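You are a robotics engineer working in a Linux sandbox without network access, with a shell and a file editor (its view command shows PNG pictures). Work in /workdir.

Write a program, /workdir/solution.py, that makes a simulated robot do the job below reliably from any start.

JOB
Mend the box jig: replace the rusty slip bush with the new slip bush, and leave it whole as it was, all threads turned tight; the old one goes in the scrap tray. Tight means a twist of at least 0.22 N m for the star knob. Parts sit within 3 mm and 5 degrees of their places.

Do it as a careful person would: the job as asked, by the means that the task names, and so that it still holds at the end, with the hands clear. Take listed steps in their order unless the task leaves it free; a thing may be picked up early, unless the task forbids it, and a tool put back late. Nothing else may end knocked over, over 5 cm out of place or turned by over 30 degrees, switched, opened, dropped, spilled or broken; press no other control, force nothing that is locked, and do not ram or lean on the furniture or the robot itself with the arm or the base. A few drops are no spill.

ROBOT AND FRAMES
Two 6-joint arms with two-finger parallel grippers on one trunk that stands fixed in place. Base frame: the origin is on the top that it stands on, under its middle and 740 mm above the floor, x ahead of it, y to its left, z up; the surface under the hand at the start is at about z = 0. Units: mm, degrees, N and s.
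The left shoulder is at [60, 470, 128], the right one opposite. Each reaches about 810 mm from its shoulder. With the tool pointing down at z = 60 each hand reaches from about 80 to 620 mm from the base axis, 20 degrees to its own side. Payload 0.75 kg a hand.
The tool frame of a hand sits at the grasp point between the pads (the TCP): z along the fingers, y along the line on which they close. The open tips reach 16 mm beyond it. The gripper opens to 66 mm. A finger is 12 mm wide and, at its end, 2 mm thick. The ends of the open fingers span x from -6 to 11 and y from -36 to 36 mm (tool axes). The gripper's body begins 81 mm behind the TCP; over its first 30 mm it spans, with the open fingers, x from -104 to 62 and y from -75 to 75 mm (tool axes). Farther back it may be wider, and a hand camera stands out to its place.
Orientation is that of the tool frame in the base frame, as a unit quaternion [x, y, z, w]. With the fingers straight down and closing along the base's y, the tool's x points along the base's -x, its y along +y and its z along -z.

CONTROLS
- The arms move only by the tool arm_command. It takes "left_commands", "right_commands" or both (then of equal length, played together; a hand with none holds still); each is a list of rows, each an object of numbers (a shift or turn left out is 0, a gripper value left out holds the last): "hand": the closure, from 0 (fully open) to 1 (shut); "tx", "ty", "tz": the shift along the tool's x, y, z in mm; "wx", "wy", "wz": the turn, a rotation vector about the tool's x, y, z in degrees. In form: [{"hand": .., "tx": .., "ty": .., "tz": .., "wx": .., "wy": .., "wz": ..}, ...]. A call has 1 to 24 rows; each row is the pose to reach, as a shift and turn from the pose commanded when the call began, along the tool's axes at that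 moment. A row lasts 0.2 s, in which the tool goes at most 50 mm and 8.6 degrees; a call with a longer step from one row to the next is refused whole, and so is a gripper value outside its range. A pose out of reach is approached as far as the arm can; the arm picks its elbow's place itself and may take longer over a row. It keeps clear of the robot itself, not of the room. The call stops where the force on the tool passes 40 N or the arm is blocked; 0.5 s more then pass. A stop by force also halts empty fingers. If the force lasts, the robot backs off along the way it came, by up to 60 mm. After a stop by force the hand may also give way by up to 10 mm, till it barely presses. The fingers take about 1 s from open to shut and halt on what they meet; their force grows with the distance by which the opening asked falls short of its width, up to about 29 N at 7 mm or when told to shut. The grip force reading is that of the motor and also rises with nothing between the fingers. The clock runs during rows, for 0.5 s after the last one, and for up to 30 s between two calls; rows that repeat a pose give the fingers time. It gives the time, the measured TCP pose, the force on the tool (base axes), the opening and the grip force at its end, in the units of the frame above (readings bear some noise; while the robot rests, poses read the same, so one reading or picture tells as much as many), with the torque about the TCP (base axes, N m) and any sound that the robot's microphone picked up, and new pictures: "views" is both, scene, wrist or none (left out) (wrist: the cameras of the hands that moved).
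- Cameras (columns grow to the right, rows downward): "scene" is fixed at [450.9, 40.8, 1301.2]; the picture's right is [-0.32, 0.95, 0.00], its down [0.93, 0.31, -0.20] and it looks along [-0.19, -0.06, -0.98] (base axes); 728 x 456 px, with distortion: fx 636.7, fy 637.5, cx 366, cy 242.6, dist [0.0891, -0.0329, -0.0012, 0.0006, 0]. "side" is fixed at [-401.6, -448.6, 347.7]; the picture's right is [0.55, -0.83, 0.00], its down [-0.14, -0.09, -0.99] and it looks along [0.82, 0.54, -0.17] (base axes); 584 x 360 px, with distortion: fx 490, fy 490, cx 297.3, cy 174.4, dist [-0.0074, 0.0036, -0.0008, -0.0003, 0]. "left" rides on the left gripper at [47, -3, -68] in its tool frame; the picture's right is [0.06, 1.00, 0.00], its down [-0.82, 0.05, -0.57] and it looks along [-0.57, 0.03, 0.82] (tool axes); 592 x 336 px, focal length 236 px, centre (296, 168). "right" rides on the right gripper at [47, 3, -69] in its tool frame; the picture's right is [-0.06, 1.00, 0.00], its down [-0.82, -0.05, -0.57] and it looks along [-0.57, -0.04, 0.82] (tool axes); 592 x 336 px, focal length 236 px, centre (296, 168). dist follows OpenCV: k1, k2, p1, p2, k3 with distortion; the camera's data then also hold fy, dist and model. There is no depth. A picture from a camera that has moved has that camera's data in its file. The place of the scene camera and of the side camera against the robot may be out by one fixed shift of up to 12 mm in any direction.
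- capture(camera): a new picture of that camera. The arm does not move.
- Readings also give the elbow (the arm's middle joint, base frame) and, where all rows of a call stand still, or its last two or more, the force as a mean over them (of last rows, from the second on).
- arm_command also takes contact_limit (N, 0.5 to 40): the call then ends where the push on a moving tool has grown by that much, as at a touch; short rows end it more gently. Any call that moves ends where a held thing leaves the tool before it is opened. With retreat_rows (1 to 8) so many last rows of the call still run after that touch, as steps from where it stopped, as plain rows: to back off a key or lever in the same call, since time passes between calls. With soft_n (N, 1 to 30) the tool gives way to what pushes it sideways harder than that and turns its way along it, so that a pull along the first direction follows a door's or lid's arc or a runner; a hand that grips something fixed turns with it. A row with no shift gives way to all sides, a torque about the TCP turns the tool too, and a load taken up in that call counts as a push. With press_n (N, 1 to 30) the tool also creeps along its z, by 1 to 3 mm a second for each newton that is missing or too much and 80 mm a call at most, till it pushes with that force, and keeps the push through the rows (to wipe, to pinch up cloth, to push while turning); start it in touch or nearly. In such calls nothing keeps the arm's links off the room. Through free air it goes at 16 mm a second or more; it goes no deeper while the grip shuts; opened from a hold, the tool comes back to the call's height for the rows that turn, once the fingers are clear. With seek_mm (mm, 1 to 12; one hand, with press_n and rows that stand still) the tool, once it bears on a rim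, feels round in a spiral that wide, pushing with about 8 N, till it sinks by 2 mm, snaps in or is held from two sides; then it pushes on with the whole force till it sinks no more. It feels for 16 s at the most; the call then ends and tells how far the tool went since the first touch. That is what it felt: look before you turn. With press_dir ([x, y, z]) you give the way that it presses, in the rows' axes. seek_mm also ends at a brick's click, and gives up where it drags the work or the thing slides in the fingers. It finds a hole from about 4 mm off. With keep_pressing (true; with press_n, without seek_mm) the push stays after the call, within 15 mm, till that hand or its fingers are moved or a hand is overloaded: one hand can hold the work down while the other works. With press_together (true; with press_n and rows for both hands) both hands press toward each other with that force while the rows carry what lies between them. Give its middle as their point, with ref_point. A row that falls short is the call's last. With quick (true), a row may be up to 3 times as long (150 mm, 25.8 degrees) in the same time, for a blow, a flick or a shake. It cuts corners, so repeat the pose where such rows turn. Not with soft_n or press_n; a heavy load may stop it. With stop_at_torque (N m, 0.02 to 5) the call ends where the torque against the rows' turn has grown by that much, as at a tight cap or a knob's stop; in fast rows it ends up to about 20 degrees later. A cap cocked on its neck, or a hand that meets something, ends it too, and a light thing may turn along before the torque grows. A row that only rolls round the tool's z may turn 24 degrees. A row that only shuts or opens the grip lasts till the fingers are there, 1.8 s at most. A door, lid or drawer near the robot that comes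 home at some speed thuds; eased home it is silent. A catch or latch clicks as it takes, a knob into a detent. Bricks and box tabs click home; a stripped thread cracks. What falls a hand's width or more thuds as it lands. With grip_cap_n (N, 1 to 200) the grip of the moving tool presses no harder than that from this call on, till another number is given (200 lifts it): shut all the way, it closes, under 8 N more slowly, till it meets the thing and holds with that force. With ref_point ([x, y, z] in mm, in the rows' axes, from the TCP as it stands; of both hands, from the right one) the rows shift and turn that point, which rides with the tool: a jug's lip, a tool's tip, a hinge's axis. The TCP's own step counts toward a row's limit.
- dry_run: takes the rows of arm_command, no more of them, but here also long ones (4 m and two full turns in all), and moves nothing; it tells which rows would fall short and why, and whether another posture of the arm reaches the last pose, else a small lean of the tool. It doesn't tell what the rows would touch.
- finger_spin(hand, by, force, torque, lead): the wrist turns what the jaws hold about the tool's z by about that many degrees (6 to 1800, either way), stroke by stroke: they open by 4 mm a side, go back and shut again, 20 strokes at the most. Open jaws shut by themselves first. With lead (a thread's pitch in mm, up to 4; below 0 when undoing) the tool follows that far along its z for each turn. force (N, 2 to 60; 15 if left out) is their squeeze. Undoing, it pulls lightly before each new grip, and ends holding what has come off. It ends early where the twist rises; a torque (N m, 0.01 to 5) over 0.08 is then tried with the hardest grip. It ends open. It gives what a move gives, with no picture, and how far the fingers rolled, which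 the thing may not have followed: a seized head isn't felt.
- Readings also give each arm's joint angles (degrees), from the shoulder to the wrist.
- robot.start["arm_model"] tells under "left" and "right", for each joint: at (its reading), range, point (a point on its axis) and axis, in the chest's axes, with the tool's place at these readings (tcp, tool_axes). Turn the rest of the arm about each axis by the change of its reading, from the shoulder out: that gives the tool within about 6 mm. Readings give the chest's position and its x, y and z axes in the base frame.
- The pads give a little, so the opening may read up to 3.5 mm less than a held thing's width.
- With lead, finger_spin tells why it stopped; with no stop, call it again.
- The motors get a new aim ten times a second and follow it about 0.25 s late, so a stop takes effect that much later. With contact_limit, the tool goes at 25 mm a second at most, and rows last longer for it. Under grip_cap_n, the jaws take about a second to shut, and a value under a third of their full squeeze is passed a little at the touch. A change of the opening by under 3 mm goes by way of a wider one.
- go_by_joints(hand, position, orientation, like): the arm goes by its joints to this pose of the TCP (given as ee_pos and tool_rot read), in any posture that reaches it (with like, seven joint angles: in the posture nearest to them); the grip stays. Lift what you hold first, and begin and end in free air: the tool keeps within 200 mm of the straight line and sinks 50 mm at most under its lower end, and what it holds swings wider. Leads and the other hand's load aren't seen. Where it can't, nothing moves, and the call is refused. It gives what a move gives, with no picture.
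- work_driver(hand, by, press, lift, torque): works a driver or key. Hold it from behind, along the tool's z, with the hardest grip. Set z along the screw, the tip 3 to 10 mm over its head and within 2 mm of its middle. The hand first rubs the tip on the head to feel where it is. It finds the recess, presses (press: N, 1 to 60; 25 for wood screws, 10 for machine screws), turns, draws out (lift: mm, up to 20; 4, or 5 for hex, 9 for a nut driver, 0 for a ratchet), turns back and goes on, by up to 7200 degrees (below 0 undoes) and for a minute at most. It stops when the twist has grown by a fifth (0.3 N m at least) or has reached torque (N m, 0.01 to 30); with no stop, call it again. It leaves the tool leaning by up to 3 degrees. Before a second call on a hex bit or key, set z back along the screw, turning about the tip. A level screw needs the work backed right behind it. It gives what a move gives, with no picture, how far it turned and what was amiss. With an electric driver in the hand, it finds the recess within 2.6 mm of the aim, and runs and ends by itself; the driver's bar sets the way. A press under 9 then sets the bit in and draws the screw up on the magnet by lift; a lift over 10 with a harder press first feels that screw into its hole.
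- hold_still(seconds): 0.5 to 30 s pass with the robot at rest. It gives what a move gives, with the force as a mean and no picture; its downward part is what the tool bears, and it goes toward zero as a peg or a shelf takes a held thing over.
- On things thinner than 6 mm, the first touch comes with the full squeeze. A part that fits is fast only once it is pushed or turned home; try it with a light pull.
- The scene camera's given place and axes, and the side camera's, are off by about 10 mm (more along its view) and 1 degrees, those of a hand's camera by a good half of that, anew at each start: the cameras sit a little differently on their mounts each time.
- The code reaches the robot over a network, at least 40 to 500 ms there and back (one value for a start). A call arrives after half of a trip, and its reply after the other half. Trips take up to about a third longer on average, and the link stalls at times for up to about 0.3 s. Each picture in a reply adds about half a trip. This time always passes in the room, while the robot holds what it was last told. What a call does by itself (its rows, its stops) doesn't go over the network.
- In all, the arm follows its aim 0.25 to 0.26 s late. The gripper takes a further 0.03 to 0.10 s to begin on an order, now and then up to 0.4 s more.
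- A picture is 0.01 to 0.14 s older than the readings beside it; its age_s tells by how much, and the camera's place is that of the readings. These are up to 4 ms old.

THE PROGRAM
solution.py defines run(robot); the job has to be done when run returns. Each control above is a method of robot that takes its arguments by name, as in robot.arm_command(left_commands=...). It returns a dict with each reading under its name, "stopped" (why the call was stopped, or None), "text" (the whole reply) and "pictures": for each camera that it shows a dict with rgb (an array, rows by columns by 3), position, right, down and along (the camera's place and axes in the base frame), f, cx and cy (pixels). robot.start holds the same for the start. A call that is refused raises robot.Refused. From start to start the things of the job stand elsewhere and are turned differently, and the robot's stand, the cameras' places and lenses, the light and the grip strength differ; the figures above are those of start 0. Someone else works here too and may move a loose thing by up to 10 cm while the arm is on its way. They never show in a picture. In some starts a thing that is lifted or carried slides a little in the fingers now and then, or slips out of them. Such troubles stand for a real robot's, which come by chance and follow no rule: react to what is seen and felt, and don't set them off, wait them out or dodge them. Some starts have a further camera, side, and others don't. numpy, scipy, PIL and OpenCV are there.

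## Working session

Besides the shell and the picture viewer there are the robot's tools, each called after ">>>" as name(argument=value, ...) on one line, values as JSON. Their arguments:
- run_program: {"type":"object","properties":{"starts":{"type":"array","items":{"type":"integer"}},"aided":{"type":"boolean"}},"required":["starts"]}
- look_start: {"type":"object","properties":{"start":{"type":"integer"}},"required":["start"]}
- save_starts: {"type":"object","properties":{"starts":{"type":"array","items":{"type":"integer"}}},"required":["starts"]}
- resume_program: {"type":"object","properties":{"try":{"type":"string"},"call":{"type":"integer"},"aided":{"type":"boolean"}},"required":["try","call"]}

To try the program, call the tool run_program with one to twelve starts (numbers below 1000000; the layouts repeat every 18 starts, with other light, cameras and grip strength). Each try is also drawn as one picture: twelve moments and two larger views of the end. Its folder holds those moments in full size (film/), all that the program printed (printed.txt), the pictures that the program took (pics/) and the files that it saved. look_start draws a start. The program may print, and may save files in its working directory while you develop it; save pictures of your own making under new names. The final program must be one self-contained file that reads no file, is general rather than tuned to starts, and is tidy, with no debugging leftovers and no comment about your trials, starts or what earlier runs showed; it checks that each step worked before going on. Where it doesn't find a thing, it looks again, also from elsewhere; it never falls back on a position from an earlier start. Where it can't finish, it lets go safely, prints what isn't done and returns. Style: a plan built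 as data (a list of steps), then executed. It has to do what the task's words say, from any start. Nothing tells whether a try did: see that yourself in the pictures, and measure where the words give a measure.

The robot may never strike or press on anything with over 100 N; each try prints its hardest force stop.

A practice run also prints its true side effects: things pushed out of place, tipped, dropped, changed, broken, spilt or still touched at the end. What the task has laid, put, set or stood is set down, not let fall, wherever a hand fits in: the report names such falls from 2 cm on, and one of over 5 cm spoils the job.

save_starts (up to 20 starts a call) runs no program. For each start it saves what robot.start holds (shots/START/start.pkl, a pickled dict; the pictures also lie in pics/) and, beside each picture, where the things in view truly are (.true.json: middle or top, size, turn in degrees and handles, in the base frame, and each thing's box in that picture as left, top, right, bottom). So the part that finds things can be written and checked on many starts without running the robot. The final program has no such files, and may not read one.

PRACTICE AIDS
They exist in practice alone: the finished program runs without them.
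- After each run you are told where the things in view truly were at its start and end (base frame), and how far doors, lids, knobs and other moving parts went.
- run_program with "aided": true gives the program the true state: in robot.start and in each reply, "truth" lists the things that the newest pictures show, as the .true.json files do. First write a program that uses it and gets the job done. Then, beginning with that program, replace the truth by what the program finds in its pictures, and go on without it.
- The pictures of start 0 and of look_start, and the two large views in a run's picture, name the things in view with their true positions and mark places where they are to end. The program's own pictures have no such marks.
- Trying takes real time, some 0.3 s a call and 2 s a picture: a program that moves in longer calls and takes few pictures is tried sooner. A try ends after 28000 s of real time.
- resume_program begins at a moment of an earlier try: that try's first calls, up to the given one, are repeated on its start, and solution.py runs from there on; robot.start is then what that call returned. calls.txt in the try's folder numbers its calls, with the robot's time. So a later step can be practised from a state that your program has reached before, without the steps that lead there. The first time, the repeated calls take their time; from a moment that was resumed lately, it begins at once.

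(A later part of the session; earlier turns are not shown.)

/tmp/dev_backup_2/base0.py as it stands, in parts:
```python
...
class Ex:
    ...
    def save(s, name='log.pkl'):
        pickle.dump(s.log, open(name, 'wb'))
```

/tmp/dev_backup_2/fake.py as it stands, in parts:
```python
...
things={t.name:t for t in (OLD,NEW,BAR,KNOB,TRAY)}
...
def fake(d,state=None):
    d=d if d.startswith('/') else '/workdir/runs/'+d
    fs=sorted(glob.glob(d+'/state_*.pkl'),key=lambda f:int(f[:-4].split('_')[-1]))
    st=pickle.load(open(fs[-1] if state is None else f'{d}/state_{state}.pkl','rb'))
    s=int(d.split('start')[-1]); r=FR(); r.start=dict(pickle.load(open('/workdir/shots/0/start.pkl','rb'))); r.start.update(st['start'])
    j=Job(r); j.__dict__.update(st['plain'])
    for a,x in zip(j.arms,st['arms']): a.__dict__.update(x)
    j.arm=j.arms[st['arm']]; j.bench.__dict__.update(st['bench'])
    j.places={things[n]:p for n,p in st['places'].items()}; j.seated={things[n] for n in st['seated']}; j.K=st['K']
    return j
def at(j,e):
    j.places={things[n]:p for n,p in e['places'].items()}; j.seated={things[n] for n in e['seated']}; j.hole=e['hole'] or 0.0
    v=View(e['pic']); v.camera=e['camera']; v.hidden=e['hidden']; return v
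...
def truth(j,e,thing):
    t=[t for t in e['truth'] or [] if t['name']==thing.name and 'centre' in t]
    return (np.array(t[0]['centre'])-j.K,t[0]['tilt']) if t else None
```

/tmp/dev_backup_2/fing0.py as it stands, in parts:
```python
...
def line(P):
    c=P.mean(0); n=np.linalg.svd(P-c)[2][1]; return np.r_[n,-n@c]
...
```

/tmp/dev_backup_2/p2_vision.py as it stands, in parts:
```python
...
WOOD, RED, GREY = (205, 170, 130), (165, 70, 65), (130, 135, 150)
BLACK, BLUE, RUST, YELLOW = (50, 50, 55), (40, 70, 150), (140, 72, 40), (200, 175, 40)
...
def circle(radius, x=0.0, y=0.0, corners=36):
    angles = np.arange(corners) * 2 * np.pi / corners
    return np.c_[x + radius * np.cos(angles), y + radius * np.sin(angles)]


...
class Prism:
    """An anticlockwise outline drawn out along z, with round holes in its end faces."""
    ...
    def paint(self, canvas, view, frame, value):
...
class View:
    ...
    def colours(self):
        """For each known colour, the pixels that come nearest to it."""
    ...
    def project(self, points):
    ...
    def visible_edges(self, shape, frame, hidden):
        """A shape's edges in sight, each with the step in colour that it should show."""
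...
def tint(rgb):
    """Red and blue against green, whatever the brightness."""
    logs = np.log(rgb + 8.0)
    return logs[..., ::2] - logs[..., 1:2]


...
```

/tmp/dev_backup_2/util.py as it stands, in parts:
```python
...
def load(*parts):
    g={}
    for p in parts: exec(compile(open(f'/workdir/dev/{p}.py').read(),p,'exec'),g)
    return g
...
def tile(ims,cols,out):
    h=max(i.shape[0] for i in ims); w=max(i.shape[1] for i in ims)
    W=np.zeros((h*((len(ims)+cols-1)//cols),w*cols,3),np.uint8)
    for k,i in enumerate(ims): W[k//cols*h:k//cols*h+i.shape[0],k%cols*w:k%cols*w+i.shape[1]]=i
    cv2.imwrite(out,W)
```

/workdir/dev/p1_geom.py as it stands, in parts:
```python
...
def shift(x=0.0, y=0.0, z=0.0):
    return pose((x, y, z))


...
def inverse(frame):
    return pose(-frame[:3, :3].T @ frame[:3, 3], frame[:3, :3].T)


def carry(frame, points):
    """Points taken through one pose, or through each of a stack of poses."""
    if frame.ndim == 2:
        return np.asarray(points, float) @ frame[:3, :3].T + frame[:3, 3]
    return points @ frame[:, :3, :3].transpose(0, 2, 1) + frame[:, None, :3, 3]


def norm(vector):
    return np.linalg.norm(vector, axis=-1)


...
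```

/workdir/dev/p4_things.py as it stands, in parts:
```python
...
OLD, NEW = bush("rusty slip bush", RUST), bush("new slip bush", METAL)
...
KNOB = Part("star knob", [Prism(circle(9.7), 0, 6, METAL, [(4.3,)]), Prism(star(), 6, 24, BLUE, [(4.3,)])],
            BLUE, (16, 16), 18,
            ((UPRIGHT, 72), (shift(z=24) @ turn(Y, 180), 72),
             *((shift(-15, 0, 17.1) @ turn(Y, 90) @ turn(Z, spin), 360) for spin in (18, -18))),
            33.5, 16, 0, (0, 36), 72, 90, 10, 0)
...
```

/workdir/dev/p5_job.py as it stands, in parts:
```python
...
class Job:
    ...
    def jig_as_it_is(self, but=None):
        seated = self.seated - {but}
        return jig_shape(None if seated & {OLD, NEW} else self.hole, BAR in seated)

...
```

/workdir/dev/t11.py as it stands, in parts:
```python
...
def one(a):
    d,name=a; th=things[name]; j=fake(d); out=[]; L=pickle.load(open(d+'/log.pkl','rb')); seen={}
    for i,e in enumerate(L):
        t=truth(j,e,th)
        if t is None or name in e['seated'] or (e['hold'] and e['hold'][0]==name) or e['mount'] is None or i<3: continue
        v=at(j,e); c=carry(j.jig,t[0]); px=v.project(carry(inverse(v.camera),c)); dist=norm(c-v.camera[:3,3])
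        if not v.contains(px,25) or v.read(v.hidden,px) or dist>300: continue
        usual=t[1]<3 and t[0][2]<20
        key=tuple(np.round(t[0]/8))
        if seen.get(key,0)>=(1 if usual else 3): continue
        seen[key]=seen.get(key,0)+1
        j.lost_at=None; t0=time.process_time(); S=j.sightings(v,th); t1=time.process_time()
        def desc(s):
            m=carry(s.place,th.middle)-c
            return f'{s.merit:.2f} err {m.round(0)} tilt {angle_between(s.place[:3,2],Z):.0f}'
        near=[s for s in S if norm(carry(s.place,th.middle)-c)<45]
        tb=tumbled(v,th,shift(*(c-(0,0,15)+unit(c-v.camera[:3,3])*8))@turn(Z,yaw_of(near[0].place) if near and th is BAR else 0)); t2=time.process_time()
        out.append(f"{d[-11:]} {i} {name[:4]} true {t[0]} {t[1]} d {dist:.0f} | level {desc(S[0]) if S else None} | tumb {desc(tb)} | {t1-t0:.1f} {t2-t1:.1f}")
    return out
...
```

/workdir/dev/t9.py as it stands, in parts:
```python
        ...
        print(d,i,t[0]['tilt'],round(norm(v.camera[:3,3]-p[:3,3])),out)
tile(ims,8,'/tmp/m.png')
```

```bash
cd /workdir; grep -n -A14 -m1 "lower " runs/018_start45/dbg.txt | head -5; awk '/STATE 4/{f=1} f' runs/018_start45/dbg.txt | grep -A12 -m1 "^ *lower" | cut -c1-170; echo; awk '/STATE 6/{f=1} f' runs/018_start36/dbg.txt | head -40 | cut -c1-170
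```

```text
212:    lower [-112.9 -160.     0.     0.4    0. ] 
213-      move v[-114.7 -159.9   30.8    0.1   13.1] pace=10 free=True => #101 r v[-114.9 -159.8   31.3   -0.    13.3] op 33.2 F[0.7, -0.1, 1.8] Tz -0.01
214-      move v[-114.7 -159.9   19.8    0.1   13.1] pace=2.50 free=False => #102 r v[-115.1 -159.7   22.9    0.2   13.2] op 33.2 F[-3.7, -4.3, 21.6] Tz 0.0
215-    let_go 45 
216-      set_fingers 47.20  => #104 r v[-115.4 -160.    22.5    0.2   13.2] op 47.2 F[0.6, -0.5, -0.7] Tz 0.04
    lower [ -15.8 -336.4    0.    65.4    0. ] 
      TEXT right hand out of reach, approached as far as the arm can: row 1 (row 1: the arm would meet the robot's body; short by 7.0 mm and 1.0 degrees)
      move v[ -17.7 -335.5   23.5  155.3    0.5] pace=10 free=True => #116 r v[ -16.8 -337.3   47.1  155.4    0.7] op 21.9 F[0.1, 1.3, -1.6] Tz 0.03
      TEXT right hand out of reach, approached as far as the arm can: row 11 (row 11: the arm would meet the robot's body; short by 5.0 mm and 0.0 degrees)
      move v[ -17.7 -335.5   12.5  155.3    0.5] pace=2.50 free=False => #117 r v[ -16.2 -337.4   50.   155.2    0.9] op 21.9 F[-0.2, 0.3, -0.9] Tz 0.0
      TEXT right hand out of reach, approached as far as the arm can: row 16 (row 16: the arm would meet the robot's body; short by 3.0 mm and 0.0 degrees)
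      move v[ -17.7 -335.5    8.5  155.3    0.5] pace=2.50 free=False => #118 r v[ -15.5 -337.9   50.6  155.4    1.4] op 21.9 F[-0.9, -0.4, -1.2] Tz -0.02
      TEXT right hand out of reach, approached as far as the arm can: row 18 (row 18: the arm would meet the robot's body; short by 3.0 mm and 0.0 degrees)
      move v[ -17.7 -335.5    4.5  155.3    0.5] pace=2.50 free=False => #119 r v[ -16.2 -338.    52.8  155.4    1.3] op 21.9 F[0.5, -1.6, -1.3] Tz -0.04
      TEXT right hand out of reach, approached as far as the arm can: row 21 (row 21: the arm would meet the robot's body; short by 4.0 mm and 0.0 degrees)
      move v[ -17.7 -335.5    0.5  155.3    0.5] pace=2.50 free=False => #120 r v[ -16.2 -338.1   52.5  155.5    1.3] op 21.9 F[-0.4, -0.1, -2.0] Tz 0.0
      TEXT right hand out of reach, approached as far as the arm can: row 24 (row 24: the arm would meet the robot's body; short by 4.0 mm and 0.0 degrees)
      move v[ -17.7 -335.5   -3.5  155.3    0.5] pace=2.50 free=False => #122 r v[ -16.1 -338.2   52.4  155.5    1.4] op 21.9 F[0.4, -0.9, -0.8] Tz -0.02

STATE 6 after call 124 real 294 cpu 21 clock 259.6
scrap  
  fetch rusty slip bush _ 
    choose rusty slip bush ([-31.6 268.7   4.   -0.    0. ],[-31.6 238.7   4.   -0.    0. ],[-31.5 298.7   4.   -0.    0. ],[-46.6 233.7   4.   -0.    0. ]..) 48.00  => 2
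    pick rusty slip bush v[-304.5  118.8   32.2   -0.1   36. ] [   0.  -32.   44. -105.    0.] 
      set_fingers 31  => #125 r v[ -8.    2.8 150.4  -0.    0.1] op 30.8 F[-2.2, -1.5, -1.0] Tz 0.01
      travel v[  -1.8  -38.9  106.2 -105.    36. ] 
        move v[  -1.8  -38.9  126.2 -105.    36. ] v[  -1.8  -38.9  106.2 -105.    36. ] pace=35 => #126 r v[  -2.4  -40.6  105.7 -105.1   36. ] op 30.8 F[0.2, 0.7, 1.5] 
      sight rusty slip bush 
        pic 24 #127
        learn [-1.35  0.58 -1.55 -0.21 -0.61 -0.04] (0.8, 295) sd [0.32 0.22 0.31 0.16 0.25 0.19]
      => True [ -0.1 -31.8  44.4   0.    0.1] TRUE ([0.0, -32.0, 62.0], -90.0, 0)
      move v[  -1.9  -38.7   76.6 -105.1   36. ] pace=12.00 => #128 r v[  -2.   -38.8   76.9 -104.6   36. ] op 30.8 F[1.1, -0.5, 2.0] Tz 0.11
      set_fingers 0  => #129 r v[  -2.   -38.9   76.6 -104.8   36. ] op 22.7 F[-0.9, 0.1, 6.7] Tz 0.08
      lift_out rusty slip bush v[-304.3  118.8   32.3    0.2   36. ] 
        DROP (6, 'rusty slip bush') at [  -0.4  -32.2   44.4 -104.8    0.4]
        LANDED ([0.0, -32.0, 62.0], -90.0, 0) opening 22.7
        move v[  -2.   -38.9  108.6 -104.8   36. ] pace=4 free=False contact_limit=30 => #133 r v[  -1.8  -39.2   77.4 -104.9   36. ] op 22.7 F[1.5, 0.9, -0.7] Tz 0.03
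        move v[  -2.   -38.9   76.6 -104.8   36. ] pace=4 free=False => #135 r v[  -2.1  -38.6   77.2 -105.2   36.1] op 22.7 F[0.4, 0.1, 7.8] Tz 0.08
        let_go  
          set_fingers 36.70  => #136 r v[  -2.8  -39.2   75.6 -105.1   36. ] op 36.7 F[0.2, -0.5, 1.3] Tz 0.01
          move v[  -2.8  -39.2  107.6 -105.1   36. ] pace=10 => #137 r v[  -3.1  -39.5  109.4 -104.6   36.4] op 36.7 F[-0.1, 0.7, -1.9] Tz -0.1
      !! lift_out Trouble('the rusty slip bush does not come off')
    !! pick Trouble('the rusty slip bush does not come off')
  !! fetch Trouble('the rusty slip bush does not come off')
!! scrap Trouble('the rusty slip bush does not come off')
PRINT Trying to put the rusty bush in the scrap tray: the rusty slip bush does not come off.
recover  
  let_go  
    set_fingers 50.70  => #138 r v[  -2.5  -39.5  110.5 -104.4   36.3] op 50.7 F[0.8, -0.3, -3.5] Tz -0.06
    move v[  -2.5  -39.5  142.5 -104.4   36.3] pace=10 => #139 r v[  -2.4  -40.7  144.7 -104.2   36.3] op 50.7 F[-0.2, -1.0, -2.9] Tz -0.08
STATE 6 after call 139 real 316 cpu 23 clock 284.6
scrap  
  fetch rusty slip bush _ 
    choose rusty slip bush ([-31.6 268.7   4.   -0.    0. ],[-31.6 238.7   4.   -0.    0. ],[-31.5 298.7   4.   -0.    0. ],[-46.6 233.7   4.   -0.    0. ]..) 48.00  => 2
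    pick rusty slip bush v[-304.5  118.8   32.2   -0.1   36. ] [  -0.1  -31.8   44.4 -165.     0.1] 
      set_fingers 31  => #140 r v[  -2.6  -40.5  145.9 -104.3   36.4] op 30.8 F[0.1, 0.4, -2.8] Tz -0.06
      travel v[  -6.9  -33.7  106.6 -165.1   35.9] 
        move v[  -6.9  -33.7  126.6 -165.1   35.9] v[  -6.9  -33.7  106.6 -165.1   35.9] pace=35 => #143 r v[  -8.1  -34.5  107.8 -165.4   35.7] op 30.8 F[0.1, 0.9, 1.8] 
      sight rusty slip bush 
```

```bash
cd /workdir; grep -B28 -m1 "scrap tray has gone" runs/018_start43/dbg.txt | cut -c1-190;  grep -A14 -m1 "PRINT.*scrap tray has gone" runs/018_start43/dbg.txt | cut -c1-190
```

```text
      sight rusty slip bush 
        pic 25 #123
        learn [ 0.21  0.08  0.44 -0.34  0.27 -0.54] (0.74, 308) sd [0.44 0.41 0.4  0.3  0.33 0.29]
        track rusty slip bush (0.43,[-12.5   8.4  79.2 128.5  93.5])
        search rusty slip bush ((0.52,[ -11.5   10.1   75.4 -121.3   89.8]),(0.15,[ 53.7  48.6  21.7 127.8  90. ]))
      => True [-12.5   8.4  79.2 128.5  93.5] TRUE ([-20.0, -4.0, 74.0], -31.0, 90)
      move v[-28.2 -15.4  85.9  60.6  28. ] pace=12.00 => #124 r v[-28.2 -15.1  86.9  60.6  28.1] op 38.6 F[-1.7, -2.6, 1.0] Tz -0.04
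      set_fingers 0  => #125 r v[-27.8 -13.6  87.2  60.6  28.1] op 22.7 F[-0.7, -4.7, -0.7] Tz 0.04
      lift_out rusty slip bush v[-200.8   92.    26.2    0.7   65.8] 
        move v[-27.8 -13.6 119.2  60.6  28.1] pace=4 free=False contact_limit=30 => #126 r v[-28.5 -13.  119.9  60.3  28. ] op 22.7 F[-0.2, 0.3, -3.1] Tz 0.04
        see_grip  
          pic 26 #127
          learn [-0.07  0.78  0.07 -0.45  0.37 -0.12] (0.91, 182) sd [0.58 0.48 0.68 0.28 0.47 0.35]
          fit see_grip (0.68, 77)
        => held [-19.52  -0.16  24.57   0.44 -59.93  -0.1 ] at [-12.5  11.  107.1 122.1  87.5] TRUE ([-21.0, -3.0, 107.0], -32.0, 90)
    => True
  carry_over ([-29.9 248.2  16.   90.2  90. ],[-30.  292.2  16.  -89.8  90. ],[-45.4 254.6  16.   45.2  90. ],[-45.6 285.7  16.  -44.8  90. ]..) 60 
    travel v[-29.9 263.   87.5  90.3  30.1] 
      move v[-28.9 -12.6 139.8  60.4  27.9] v[-29.9  67.4 164.8  60.4  27.9] v[-29.9 263.   87.5  90.3  30.1] pace=25 => #128 r v[-31.  261.8  82.   90.1  29.4] op 22.7 F[-2.5, -9.6, -2.0] T
    see_grip  
      pic 27 #129
      fit see_grip (0.74, 84)
    => held [-19.74  -0.17  25.01   0.51 -60.15  -0.05] at [-31.2 291.2  69.9  51.5  89.5] TRUE ([-32.0, 274.0, 70.0], 2.0, 92)
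  sight scrap tray 
    pic 28 #130
    track scrap tray (0.19,[-32.7 283.2  -6.5  -0.6   0.1])
    search scrap tray ((0.15,[ -9.1 291.2  -0.   89.5   0. ]))
  => False [-29.9 270.2  -7.3   0.2   0.1] TRUE ([-30.0, 270.0, 18.0], -90.0, 0)
!! scrap Trouble('the scrap tray has gone')
PRINT Trying to put the rusty bush in the scrap tray: the scrap tray has gone.
recover  
  move v[-31.6 258.8 102.   90.1  29.4] pace=5 free=False => #131 r v[-30.1 259.6 110.   90.1  30.1] op 22.7 F[2.9, 8.3, -0.2] Tz -0.03
  set_down ([ 46.6 447.7  12.  170.3  90. ],[  3.2 455.2  12.   -9.7  90. ],[ 37.6 433.5  12.  125.3  90. ],[  7.  438.7  12.   35.3  90. ]..) 
    carry_over ([ 46.6 447.7  12.  170.3  90. ],[  3.2 455.2  12.   -9.7  90. ],[ 37.6 433.5  12.  125.3  90. ],[  7.  438.7  12.   35.3  90. ]..) 35 
    !! carry_over Trouble('the rusty slip bush sits too badly in the hand to be placed')
  !! set_down Trouble('the rusty slip bush sits too badly in the hand to be placed')
!! recover Trouble('the rusty slip bush sits too badly in the hand to be placed')
PRINT Trying to put the rusty bush in the scrap tray: the rusty slip bush sits too badly in the hand to be placed.
recover  
  move v[-31.4 253.8 130.   90.1  30.1] pace=5 free=False => #132 r v[-29.4 251.1 127.7  89.7  29.4] op 22.7 F[1.4, 3.2, -2.7] Tz -0.02
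  set_down ([ 46.6 447.6  12.  170.1  90. ],[  3.3 455.2  12.   -9.9  90. ],[ 37.6 433.4  12.  125.1  90. ],[  6.9 438.8  12.   35.1  90. ]..) 
    carry_over ([ 46.6 447.6  12.  170.1  90. ],[  3.3 455.2  12.   -9.9  90. ],[ 37.6 433.4  12.  125.1  90. ],[  6.9 438.8  12.   35.1  90. ]..) 35 
    !! carry_over Trouble('the rusty slip bush sits too badly in the hand to be placed')
  !! set_down Trouble('the rusty slip bush sits too badly in the hand to be placed')
```

```bash
cd /workdir; cat > dev/after.sh <<'E'
#!/bin/bash
# after.sh DIR N LINES: the log after the Nth drop, without plain moves
awk -v n=$2 '/DROP/{c++} c>=n' $1/dbg.txt | grep -vE "^ *(travel|learn|fit look|set_fingers [1-9]|pic |stand_over|let_go|see_grip|fit see|overview|recover|=> True$|!! )" | grep -vE "^ *move .*pace=(35|25|10) " | sed -E 's/^ *//; s/ +/ /g; s/\[ /[/g' | head -$3 | cut -c1-${4:-190}
E
chmod +x dev/after.sh; dev/after.sh runs/018_start40 1 48
```

```text
DROP (3, 'star knob') at [-81.3 -39.1 79.8 130.6 0.2]
SLIDE? star knob [0.16 0.01 12.62] -> [24.68 34.72 81.48] tilt 1 -> 180
TEXT heard: thud
LANDED ([-46.0, -62.0, 24.0], 103.0, 180) opening 0.0
PRINT Trying to set the star knob aside: the star knob has slipped out of the fingers.
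STATE 3 after call 76 real 193 cpu 11 clock 175.1
set_aside star knob 
fetch star knob _ 
find star knob 
fell_back star knob 
search star knob ((0.68,v[-45.4 -63.1 31.7 -6.4 0.1]),(0.39,[-62. -55.4 16.7 -114.4 90. ]))
sight star knob benefit=0
track star knob (0.61,v[-45.9 -62.5 32.3 -4.9 0.1])
=> True v[-45.9 -62.5 32.3 -4.9 0.1] TRUE ([-46.0, -62.0, 24.0], 103.0, 180)
choose star knob ([-157.9 -78.5 17.1 151.6 90. ],[-184.3 -64.3 17.1 -28.4 90. ],[-166.8 -85.8 17.1 106.6 90. ],[-185.5 -75.7 17.1 16.6 90. ]..) 48.00 => 14.9 right tool v[-53.2 -66.9 24.8 -1
pick star knob [-329.6 9.6 7.5 -0. 45. ] v[-45.9 -62.5 32.3 -148.9 0.1] 
sight star knob 
track star knob (0.00,v[-46.5 -62.6 34.1 -6.6 0.2])
search star knob ()
=> False v[-45.9 -62.5 32.3 -4.9 0.1] TRUE ([-46.0, -62.0, 24.0], 103.0, 180)
=> False
find star knob 
fell_back star knob 
search star knob ((0.71,v[-45.8 -62.4 32.6 -4.9 0.4]),(0.28,[-37.3 -56.4 17.7 109. 90.1]))
sight star knob benefit=0
track star knob (0.61,v[-46. -62.5 32.9 -4.4 0.4])
=> True v[-46. -62.5 32.9 -4.4 0.4] TRUE ([-46.0, -62.0, 24.0], 103.0, 180)
choose star knob ([-157.9 -78.5 17.1 151.6 90. ],[-184.3 -64.3 17.1 -28.4 90. ],[-166.8 -85.8 17.1 106.6 90. ],[-185.5 -75.7 17.1 16.6 90. ]..) 48.00 => 14.6 right tool v[-53.2 -66.9 25.3 -1
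pick star knob [-329.6 9.6 7.5 -0. 45. ] v[-46. -62.5 32.9 -148.4 0.4] 
sight star knob 
track star knob (0.02,v[-46.6 -62.6 34.5 -6. 0.4])
search star knob ()
=> False v[-46. -62.5 32.9 -4.4 0.4] TRUE ([-46.0, -62.0, 24.0], 103.0, 180)
=> False
find star knob 
fell_back star knob 
search star knob ((0.70,v[-45.8 -62.2 32.7 -4.8 0.3]),(0.33,[-38.1 -69.7 16.8 61.5 90.1]))
sight star knob benefit=0
track star knob (0.61,v[-45.9 -62.3 33. -5.1 0.4])
=> True v[-45.9 -62.3 33. -5.1 0.4] TRUE ([-46.0, -62.0, 24.0], 103.0, 180)
choose star knob ([-157.9 -78.5 17.1 151.6 90. ],[-184.3 -64.3 17.1 -28.4 90. ],[-166.8 -85.8 17.1 106.6 90. ],[-185.5 -75.7 17.1 16.6 90. ]..) 48.00 => 15.6 right tool v[-53.2 -66.7 25.5 -1
pick star knob [-329.6 9.6 7.5 -0. 45. ] v[-45.9 -62.3 33. -149.1 0.4] 
sight star knob 
track star knob (0.00,v[-46.6 -62.6 34.3 -5.9 0.4])
search star knob ()
=> False v[-45.9 -62.3 33. -5.1 0.4] TRUE ([-46.0, -62.0, 24.0], 103.0, 180)
=> False
find star knob 
```

```bash
cd /workdir; dev/after.sh runs/018_start41 1 60 | tail -52
```

```text
fell_back star knob 
search star knob ()
search star knob ((0.76,[-171.7 -162.4 17.1 37. 90. ]))
sight star knob benefit=0
track star knob (0.60,[-174.1 -164.5 26. 14.5 81.7])
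=> True [-174.1 -164.5 26. 14.5 81.7] TRUE ([-164.0, -173.0, 17.0], 37.0, 90)
choose star knob ([-172. -165.2 0. 0.6 0. ],[-172.5 -114.2 0. 0.6 0. ],[-165.5 -213.1 0. 0.6 0. ],[-170. -69.1 0. 0.6 0. ]..) 48.00 => 31.2 right tool v[-161.2 -182.2 33.6 128.8 48.7]
pick star knob v[-269.2 63.2 22.7 18.6 33. ] [-174.1 -164.5 26. 63.1 81.7] 
sight star knob 
track star knob (0.03,[-173.9 -156.2 25. 10.6 81.6])
search star knob ((0.35,[-149.4 -186.2 18.3 -142.6 90.3]),(0.08,[-168.7 -151.3 -0.6 17.1 0. ]))
=> False [-174.1 -164.5 26. 14.5 81.7] TRUE ([-164.0, -173.0, 17.0], 37.0, 90)
=> False
find star knob 
fell_back star knob 
search star knob ((0.76,[-171.8 -163.3 16.3 -143.1 89.7]))
sight star knob benefit=0
track star knob (0.73,[-171.2 -163.2 17.7 -141.5 89.5])
=> True [-171.2 -163.2 17.7 -141.5 89.5] TRUE ([-164.0, -173.0, 17.0], 37.0, 90)
choose star knob ([-172. -162.2 0. 0.6 0. ],[-175.5 -117.2 0. 0.6 0. ],[-168.5 -207.1 0. 0.6 0. ],[-167. -72.1 0. 0.6 0. ]..) 48.00 => 22.1 right tool v[-158.1 -180.5 23.5 127. 44.5]
pick star knob v[-270.1 66.4 21.7 54.6 45. ] [-171.2 -163.2 17.7 37.4 89.5] 
sight star knob 
track star knob (0.22,[-167.4 -161.8 18.3 -142. 89.5])
search star knob ((0.08,v[-173.3 -140.3 21.9 31.6 0.1]))
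=> True [-167.4 -161.8 18.3 -142. 89.5] TRUE ([-164.0, -173.0, 17.0], 37.0, 90)
move v[-144.6 -192.7 41.3 126.7 44.5] pace=12.00 => #102 r v[-143. -193.4 40.8 127.1 44.6] op 49.5 F[1.0, -0.4, 2.1] Tz 0.06
sight star knob 
track star knob (0.06,[-167.5 -162.6 18.1 -142.3 89.6])
search star knob ((0.37,[-346.7 -48.4 18.5 -27.7 90. ]),(0.03,v[-195.3 -120.2 23.8 -0.1 0.1]))
=> True [-346.7 -48.4 18.5 -27.7 90. ] TRUE ([-164.0, -173.0, 17.0], 37.0, 90)
=> False
choose star knob ([-172.9 -75.2 0. 0.6 0. ],[-172.4 -126.2 0. 0.6 0. ],[-177.9 -171.2 0. 0.6 0. ],[-155.4 -33. 0. 0.6 0. ]..) 48.00 => 25.7 right tool v[-356.8 -67.5 24.2 -117.8 45. ]
pick star knob v[-276.6 57.2 21.7 54.6 45. ] [-346.7 -48.4 18.5 152.2 90. ] 
sight star knob 
track star knob (0.00,[-343.4 -41.1 18.6 -24.5 90. ])
search star knob ()
=> False [-346.7 -48.4 18.5 -27.7 90. ] TRUE ([-164.0, -173.0, 17.0], 37.0, 90)
=> False
find star knob 
fell_back star knob 
search star knob ((0.71,[-171.2 -164. 15. -143.5 90. ]))
sight star knob benefit=0
track star knob (0.73,[-170.4 -163. 16.5 -141.8 89.6])
=> True [-170.4 -163. 16.5 -141.8 89.6] TRUE ([-164.0, -173.0, 17.0], 37.0, 90)
choose star knob ([-172. -162.2 0. 0.6 0. ],[-169.5 -117.1 0. 0.6 0. ],[-180.5 -207.2 0. 0.6 0. ],[-170. -69.1 0. 0.6 0. ]..) 48.00 => 21.4 right tool v[-157.4 -180.2 22.3 127. 44.6]
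pick star knob v[-270.1 66.4 21.7 54.6 45. ] [-170.4 -163. 16.5 37.3 89.6] 
sight star knob 
track star knob (0.20,[-167.4 -162.1 17.9 -141.6 89.4])
search star knob ((0.30,[-149.4 -186.3 18.3 -142.6 90.3]),(0.18,[-371.6 -70.7 16.6 -39.9 89.9]))
=> True [-167.4 -162.1 17.9 -141.6 89.4] TRUE ([-164.0, -173.0, 17.0], 37.0, 90)
move v[-144.5 -192.9 40.9 126.9 44.4] pace=12.00 => #120 r v[-144.7 -193.3 42.1 127.3 44.3] op 49.5 F[0.5, 0.4, 3.4] Tz 0.1
sight star knob 
```

```bash
cd /workdir/dev; cat > ov.py <<'E'
# ov.py THING scale cols RUN:i ... : pictures with the hidden mask and the true middle marked
from fake import *
th=things[sys.argv[1]]; sc=float(sys.argv[2]); ims=[]; cache={}
for a in sys.argv[4:]:
    d,i=a.split(':'); d='/workdir/runs/'+d
    if d not in cache: cache[d]=(fake(d),pickle.load(open(d+'/log.pkl','rb')))
    j,L=cache[d]; e=L[int(i)]; v=at(j,e); im=e['pic']['rgb'][...,::-1].copy()
    cs,_=cv2.findContours(v.hidden,cv2.RETR_LIST,cv2.CHAIN_APPROX_NONE); cv2.drawContours(im,cs,-1,(0,0,255),1)
    im=cv2.resize(im,None,fx=sc,fy=sc,interpolation=cv2.INTER_CUBIC); t=truth(j,e,th)
    if t is not None:
        p=v.project(carry(inverse(v.camera),carry(j.jig,t[0])))
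        if np.isfinite(p).all(): cv2.circle(im,tuple((p*sc).astype(int)),2,(0,255,0),-1)
    if th in j.places:
        fr=inverse(v.camera)@j.places[th]; ed=v.visible_edges(th.shape,fr,v.hidden)
        for p in v.project(carry(fr,ed.points)): cv2.circle(im,tuple((p*sc).astype(int)),1,(255,0,255),-1)
    cv2.putText(im,a[-10:],(4,14),0,0.5,(0,255,0),1); ims.append(im)
tile(ims,int(sys.argv[3]),'/tmp/m.png')
E
cd ..; for s in 40 41; do awk '/DROP/{c++} c>=1' runs/018_start$s/dbg.txt | grep -E "^ *(pic|track|pick)" | head -24 | sed -E 's/^ *//; s/ +/ /g' | cut -c1-26 | tr '\n' '|'; echo; done
```

```text
pic 12 #80|pic 13 #83|track star knob (0.61,v[-4|pick star knob [-329.6 9.6|pic 14 #87|track star knob (0.00,v[-4|pic 15 #91|pic 16 #94|track star knob (0.61,v[-4|pick star knob [-329.6 9.6|pic 17 #98|track star knob (0.02,v[-4|pic 18 #102|pic 19 #105|track star knob (0.61,v[-4|pick star knob [-329.6 9.6|pic 20 #109|track star knob (0.00,v[-4|pic 21 #113|pic 22 #116|track star knob (0.61,v[-4|pick star knob [-329.6 9.6|pic 23 #120|track star knob (0.01,v[-4|
pic 12 #80|pic 13 #85|track star knob (0.60,[-17|pick star knob v[-269.2 63|pic 14 #89|track star knob (0.03,[-17|pic 15 #93|pic 16 #96|track star knob (0.73,[-17|pick star knob v[-270.1 66|pic 17 #100|track star knob (0.22,[-16|pic 18 #103|track star knob (0.06,[-16|pick star knob v[-276.6 57|pic 19 #107|track star knob (0.00,[-34|pic 20 #111|pic 21 #114|track star knob (0.73,[-17|pick star knob v[-270.1 66|pic 22 #118|track star knob (0.20,[-16|pic 23 #121|
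```

```bash
cd /workdir/dev; python ov.py 'star knob' 1 2 018_start40:13 018_start40:14 018_start41:14 018_start41:17 018_start41:18 018_start41:16
```

```text
(no output)
```

View /tmp/m.png

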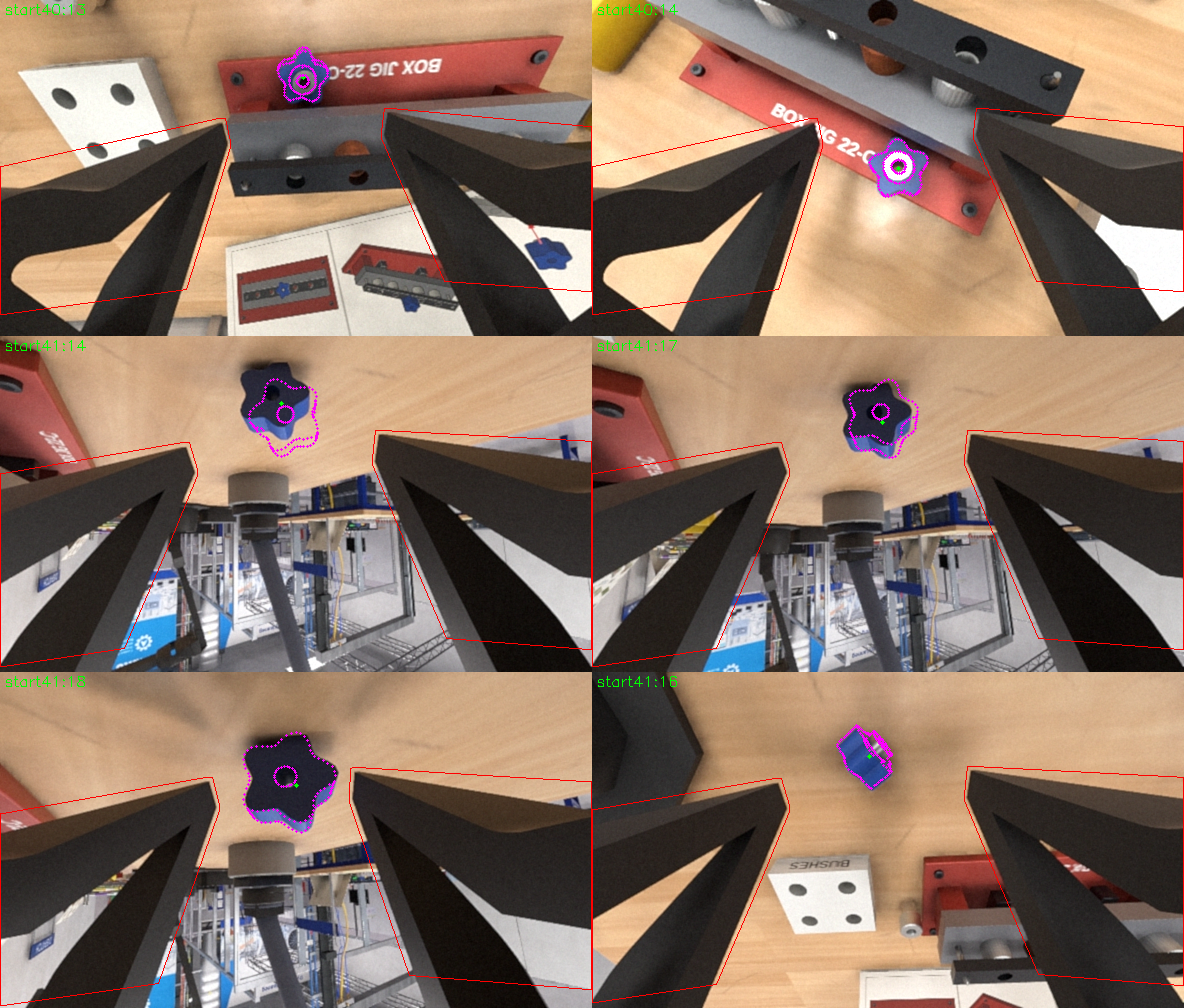

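```bash
cd /workdir/dev; cat > t13.py <<'E'
# colour statistics of things in logged pictures
from fake import *
from multiprocessing import Pool
def one(d):
    cv2.setNumThreads(1); rng=np.random.default_rng(0)
    j=fake(d); L=pickle.load(open(d+'/log.pkl','rb')); out=[]; seen=set()
    for i,e in enumerate(L[:70]):
        if e['mount'] is None or i<3 or not e['truth']: continue
        v=at(j,e); T,light=tint(v.smooth),v.smooth[...,1]; wood=np.median(T[v.colours[WOOD]],0) if v.colours[WOOD].sum()>2000 else None
        if wood is None: continue
        wl=np.median(light[v.colours[WOOD]])
        lab=np.zeros_like(v.hidden); cam=inverse(v.camera); items=[]
        sh=j.jig_as_it_is()
        for p in sh: items.append((p,cam@j.jig,{RED:1,GREY:2,BLACK:3}.get(p.colour,0)))
        for th,code in((KNOB,4),(OLD,5)):
            t=truth(j,e,th)
            pl=j.places.get(th)
            if e['hold'] and e['hold'][0]==th.name: pl=v.camera@inverse(e['hold'][1]@e['mount'])
            if t is None: continue
            if pl is None or norm(carry(inverse(j.jig)@pl,th.middle)-t[0])>6:
                items.append((Prism(circle(30),-25,25,0),cam@j.jig@shift(*t[0]),0)); continue
            for p in th.shape:
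                if th is OLD and th in j.seated and p.low==0: continue
                items.append((p,cam@pl@shift(z=0.01),code if p.colour==th.colour else 0))
        def top(it): return carry(v.camera@it[1],(0,0,(it[0].high+it[0].low)/2))[2]
        for p,fr,code in sorted(items,key=top): p.paint(lab,v,fr,code)
        for code in range(1,6):
            m=cv2.erode(((lab==code)&(v.hidden==0)).astype(np.uint8),np.ones((7,7),np.uint8))>0
            if m.sum()>40:
                k=rng.choice(np.flatnonzero(m),40); out.append(np.c_[np.full(40,code),T.reshape(-1,2)[k],light.ravel()[k]/wl,np.tile(wood,(40,1))])
        m=v.colours[WOOD]|v.colours[RUST]; m&=cv2.dilate((lab>0).astype(np.uint8),np.ones((21,21),np.uint8))==0; m&=v.hidden==0
        k=rng.choice(np.flatnonzero(m),40); out.append(np.c_[np.full(40,0),T.reshape(-1,2)[k],light.ravel()[k]/wl,np.tile(wood,(40,1))])
    return np.concatenate(out)
if __name__=='__main__':
    with Pool(2) as p: D=np.concatenate(p.map(one,sorted(glob.glob('/workdir/runs/01[678]_*'))))
    np.save('/tmp/col.npy',D)
    im=np.full((700,1400,3),255,np.uint8); C={0:(0,180,255),1:(0,0,255),2:(120,120,120),3:(0,0,0),4:(255,0,0),5:(0,140,0)}
    for r in D[np.random.permutation(len(D))[:60000]]:
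        for o,t in((0,r[1:3]),(700,r[1:3]-(r[4:6]-tint(np.array(WOOD))))):
            cv2.circle(im,(int(o+300+t[0]*300),int(420-t[1]*300)),0,C[int(r[0])],-1)
    for o in(0,700):
        cv2.line(im,(o+300,0),(o+300,700),(0,0,0)); cv2.line(im,(o,420),(o+700,420),(0,0,0))
        for c in(RED,BLUE,RUST,YELLOW,WOOD): t=tint(np.array(c)); cv2.circle(im,(int(o+300+t[0]*300),int(420-t[1]*300)),6,(255,0,255),2)
    cv2.imwrite('/tmp/m.png',im); print(D[:,4:6].mean(0),D[:,4:6].std(0),tint(np.array(WOOD)))
E
python t13.py
```

```text
[ 0.2  -0.24] [0.03 0.04] [ 0.18 -0.25]
```

View /tmp/m.png

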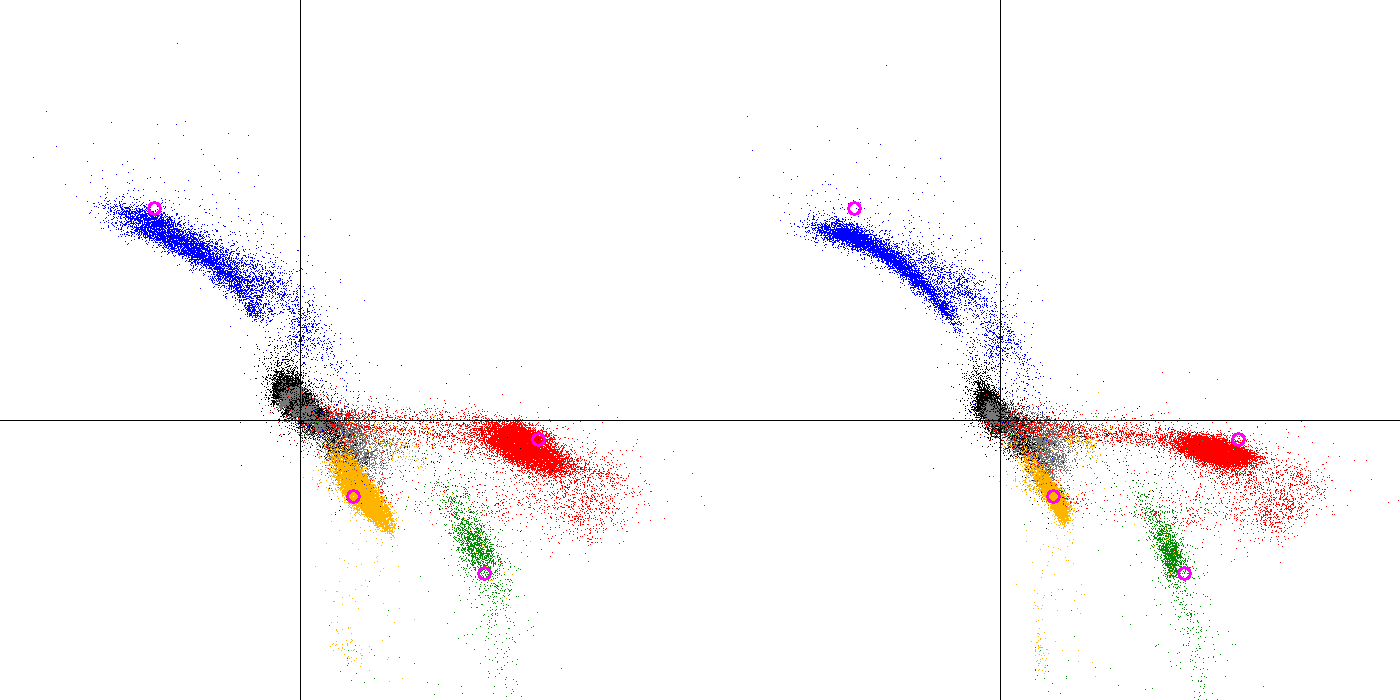

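```bash
cd /workdir; dev/after.sh runs/018_start39 2 34 170; echo; dev/after.sh runs/018_start36 3 40 170
```

```text
DROP (7, 'new slip bush') at [115.6 -336.5 31.8 -90.8 2.5]
SLIDE? new slip bush [9.74 -1.15 12.33] -> [58.59 3.35 4.88] tilt 4 -> 90
LANDED ([118.0, -303.0, 12.0], -4.0, 90) opening 0.0
PRINT Trying to fit the new bush: the new slip bush has slipped out of the fingers.
STATE 7 after call 166 real 363 cpu 29 clock 322.0
fit new slip bush 
find new slip bush 
fell_back new slip bush 
search new slip bush ((0.80,[118.9 -319.1 12. 87.5 90. ]),(0.18,[121.6 -109.7 0.2 -1. 0.1]))
sight new slip bush benefit=0
track new slip bush (0.81,[119. -318.1 12. 85. 90. ])
=> True [119. -318.1 12. 85. 90. ] TRUE ([118.0, -303.0, 12.0], -4.0, 90)
fetch new slip bush _ 36 
choose new slip bush ([129.8 -321.1 0. 0. 0. ],[153.8 -282.1 0. 0. 0. ],[177.8 -321.1 0. 0. 0. ],[90.9 -357.1 0. 0. 0. ]..) 48.00 => 26.9 right tool v[121.6 -287.1 19.8 -
pick new slip bush v[-306.7 116.5 31. 0. 45. ] [119. -318.1 12. -123.8 90. ] 
sight new slip bush 
track new slip bush (0.34,[118.9 -319. 13.4 87.8 89.8])
search new slip bush ((0.45,[-58.2 -578.2 9.2 164.6 90. ]),(0.34,v[-42.8 -567.8 36. -0.1 0.1]))
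=> True [118.9 -319. 13.4 87.8 89.8] TRUE ([118.0, -303.0, 12.0], -4.0, 90)
move v[121.2 -271.1 38.4 -92.8 44.8] pace=12.00 => #177 r v[119.7 -271.2 35.5 -92.8 44.8] op 39.0 F[3.8, 2.6, -1.5] Tz -0.04
sight new slip bush 
track new slip bush (0.25,[117.9 -319.2 12.2 82.5 89.6])
search new slip bush ((0.11,[-71.8 -323.2 0.7 -1.3 0. ]),(0.08,[119.8 -320.9 10.8 -94.5 90.1]))
=> False [118.9 -319. 13.4 87.8 89.8] TRUE ([118.0, -303.0, 12.0], -4.0, 90)
=> False
find new slip bush 
fell_back new slip bush 
search new slip bush ((0.88,[117.9 -319.1 12. 87.5 90. ]),(0.11,[172.6 -610.6 11.7 -76.3 90. ]))
sight new slip bush benefit=0
track new slip bush (0.84,[119. -318.1 12. 85. 90. ])
=> True [119. -318.1 12. 85. 90. ] TRUE ([118.0, -303.0, 12.0], -4.0, 90)
choose new slip bush ([129.8 -321.1 0. 0. 0. ],[144.8 -276.1 0. 0. 0. ],[174.8 -318.1 0. 0. 0. ],[96.9 -357.1 0. 0. 0. ]..) 48.00 => 26.9 right tool v[121.6 -287.2 19.8 -
pick new slip bush v[-306.7 116.5 31. 0. 45. ] [119. -318.1 12. -123.8 90. ] 
sight new slip bush 

DROP (7, 'new slip bush') at [-53.6 -32.5 97. 60. 0. ]
SLIDE? new slip bush [1.5 -0.23 23.92] -> [63.1 -19.72 120.84] tilt 1 -> 112
LANDED ([-67.0, -95.0, 18.0], -65.0, 112) opening 0.0
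PRINT Trying to fit the new bush: the new slip bush has slipped out of the fingers.
STATE 7 after call 181 real 415 cpu 33 clock 367.4
fit new slip bush 
find new slip bush 
fell_back new slip bush 
sight new slip bush 
=> False [0. -32. 44. 0. 0.] TRUE ([-67.0, -95.0, 18.0], -65.0, 112)
search new slip bush ((0.90,[-51.7 -92.1 22. -170.1 90. ]),(0.86,[-50.7 -94.8 12. -167.6 90. ]))
sight new slip bush benefit=0
track new slip bush (0.91,[-50.9 -90.9 22. -167.6 90. ])
=> True [-50.9 -90.9 22. -167.6 90. ] TRUE ([-67.0, -95.0, 18.0], -65.0, 112)
fetch new slip bush _ 36 
choose new slip bush ([-129.1 -202.4 0. -0.1 0. ],[-138.2 -247.4 0. -0.1 0. ],[-245.8 -46.2 0. -0.1 0. ],[-143.6 124.6 0. -0.1 0. ]..) 48.00 => 26.1 right tool v[-84.5 -9
pick new slip bush v[-316.7 118.9 34.4 -0.1 57. ] [-50.9 -90.9 22. -167.6 90. ] 
sight new slip bush 
track new slip bush (0.89,[-51.2 -90.1 22. -162.6 90. ])
=> True [-51.2 -90.1 22. -162.6 90. ] TRUE ([-67.0, -95.0, 18.0], -65.0, 112)
move v[-96.5 -104.3 47.2 -162.6 33. ] pace=12.00 => #196 r v[-96.7 -103.3 48.8 -163.1 33.3] op 38.9 F[0.4, 0.4, 2.0] Tz -0.09
sight new slip bush 
track new slip bush (0.86,[-51.2 -90.1 22. -162.6 90. ])
=> True [-51.2 -90.1 22. -162.6 90. ] TRUE ([-67.0, -95.0, 18.0], -65.0, 112)
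move v[-84. -100.3 27.1 -162.6 33. ] pace=12.00 => #198 r v[-83.7 -100.2 28.4 -162.8 32.9] op 38.9 F[-1.5, -2.7, 0.8] Tz -0.06
set_fingers 0 => #199 r v[-82.7 -98.6 28.7 -162.8 33.3] op 22.4 F[-2.8, -2.7, 5.2] Tz -0.05
lift_out new slip bush v[-318.3 117.5 32.6 -0.5 56.7] 
move v[-82.7 -98.6 60.7 -162.8 33.3] pace=4 free=False contact_limit=30 => #200 r v[-82. -99.2 61. -163.6 33.5] op 22.4 F[0.3, 0.3, -4.2] Tz 0.08
=> held [25.41 -0.1 21.21 0.19 76.82 -0.41] at v[-50.8 -88.7 57.2 -162. 69.7] TRUE ([-66.0, -94.0, 50.0], -66.0, 112)
set_down ([-129.1 -202.4 0. -0.1 0. ],[-138.2 -247.4 0. -0.1 0. ],[-245.8 -46.2 0. -0.1 0. ],[-143.6 124.6 0. -0.1 0. ]..) 
carry_over ([-129.1 -202.4 0. -0.1 0. ],[-138.2 -247.4 0. -0.1 0. ],[-245.8 -46.2 0. -0.1 0. ],[-143.6 124.6 0. -0.1 0. ]..) 35 
PRINT Trying to fit the new bush: the new slip bush sits too badly in the hand to be placed.
move v[-82.3 -98.3 80.8 -163.7 33.5] pace=5 free=False => #202 r v[-82.3 -98.5 80.4 -163.7 33.6] op 22.4 F[-0.6, -0.7, -4.4] Tz 0.09
set_down ([-111.6 -215.8 12. 142.5 90. ],[-146.5 -189. 12. -37.5 90. ],[-126.2 -224.2 12. 97.5 90. ],[-150.9 -205.3 12. 7.5 90. ]..) 
carry_over ([-111.6 -215.8 12. 142.5 90. ],[-146.5 -189. 12. -37.5 90. ],[-126.2 -224.2 12. 97.5 90. ],[-150.9 -205.3 12. 7.5 90. ]..) 35 
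=> held [25.55 -0.07 20.91 -0.05 77.61 -0.15] at [-110.8 -216.2 46.5 -22.2 90.9] TRUE ([-124.0, -206.0, 45.0], -128.0, 92)
lower [-111.6 -215.8 12. 142.5 90. ] 
move v[-135. -198. 23.9 142.4 12.4] pace=2.50 free=False => #206 r v[-133.6 -197.4 27.1 142.2 12.6] op 22.7 F[-1.3, -1.0, 14.0] Tz -0.01
sight new slip bush 
track new slip bush (0.79,[-111.8 -214.4 12. 142.5 90. ])
```

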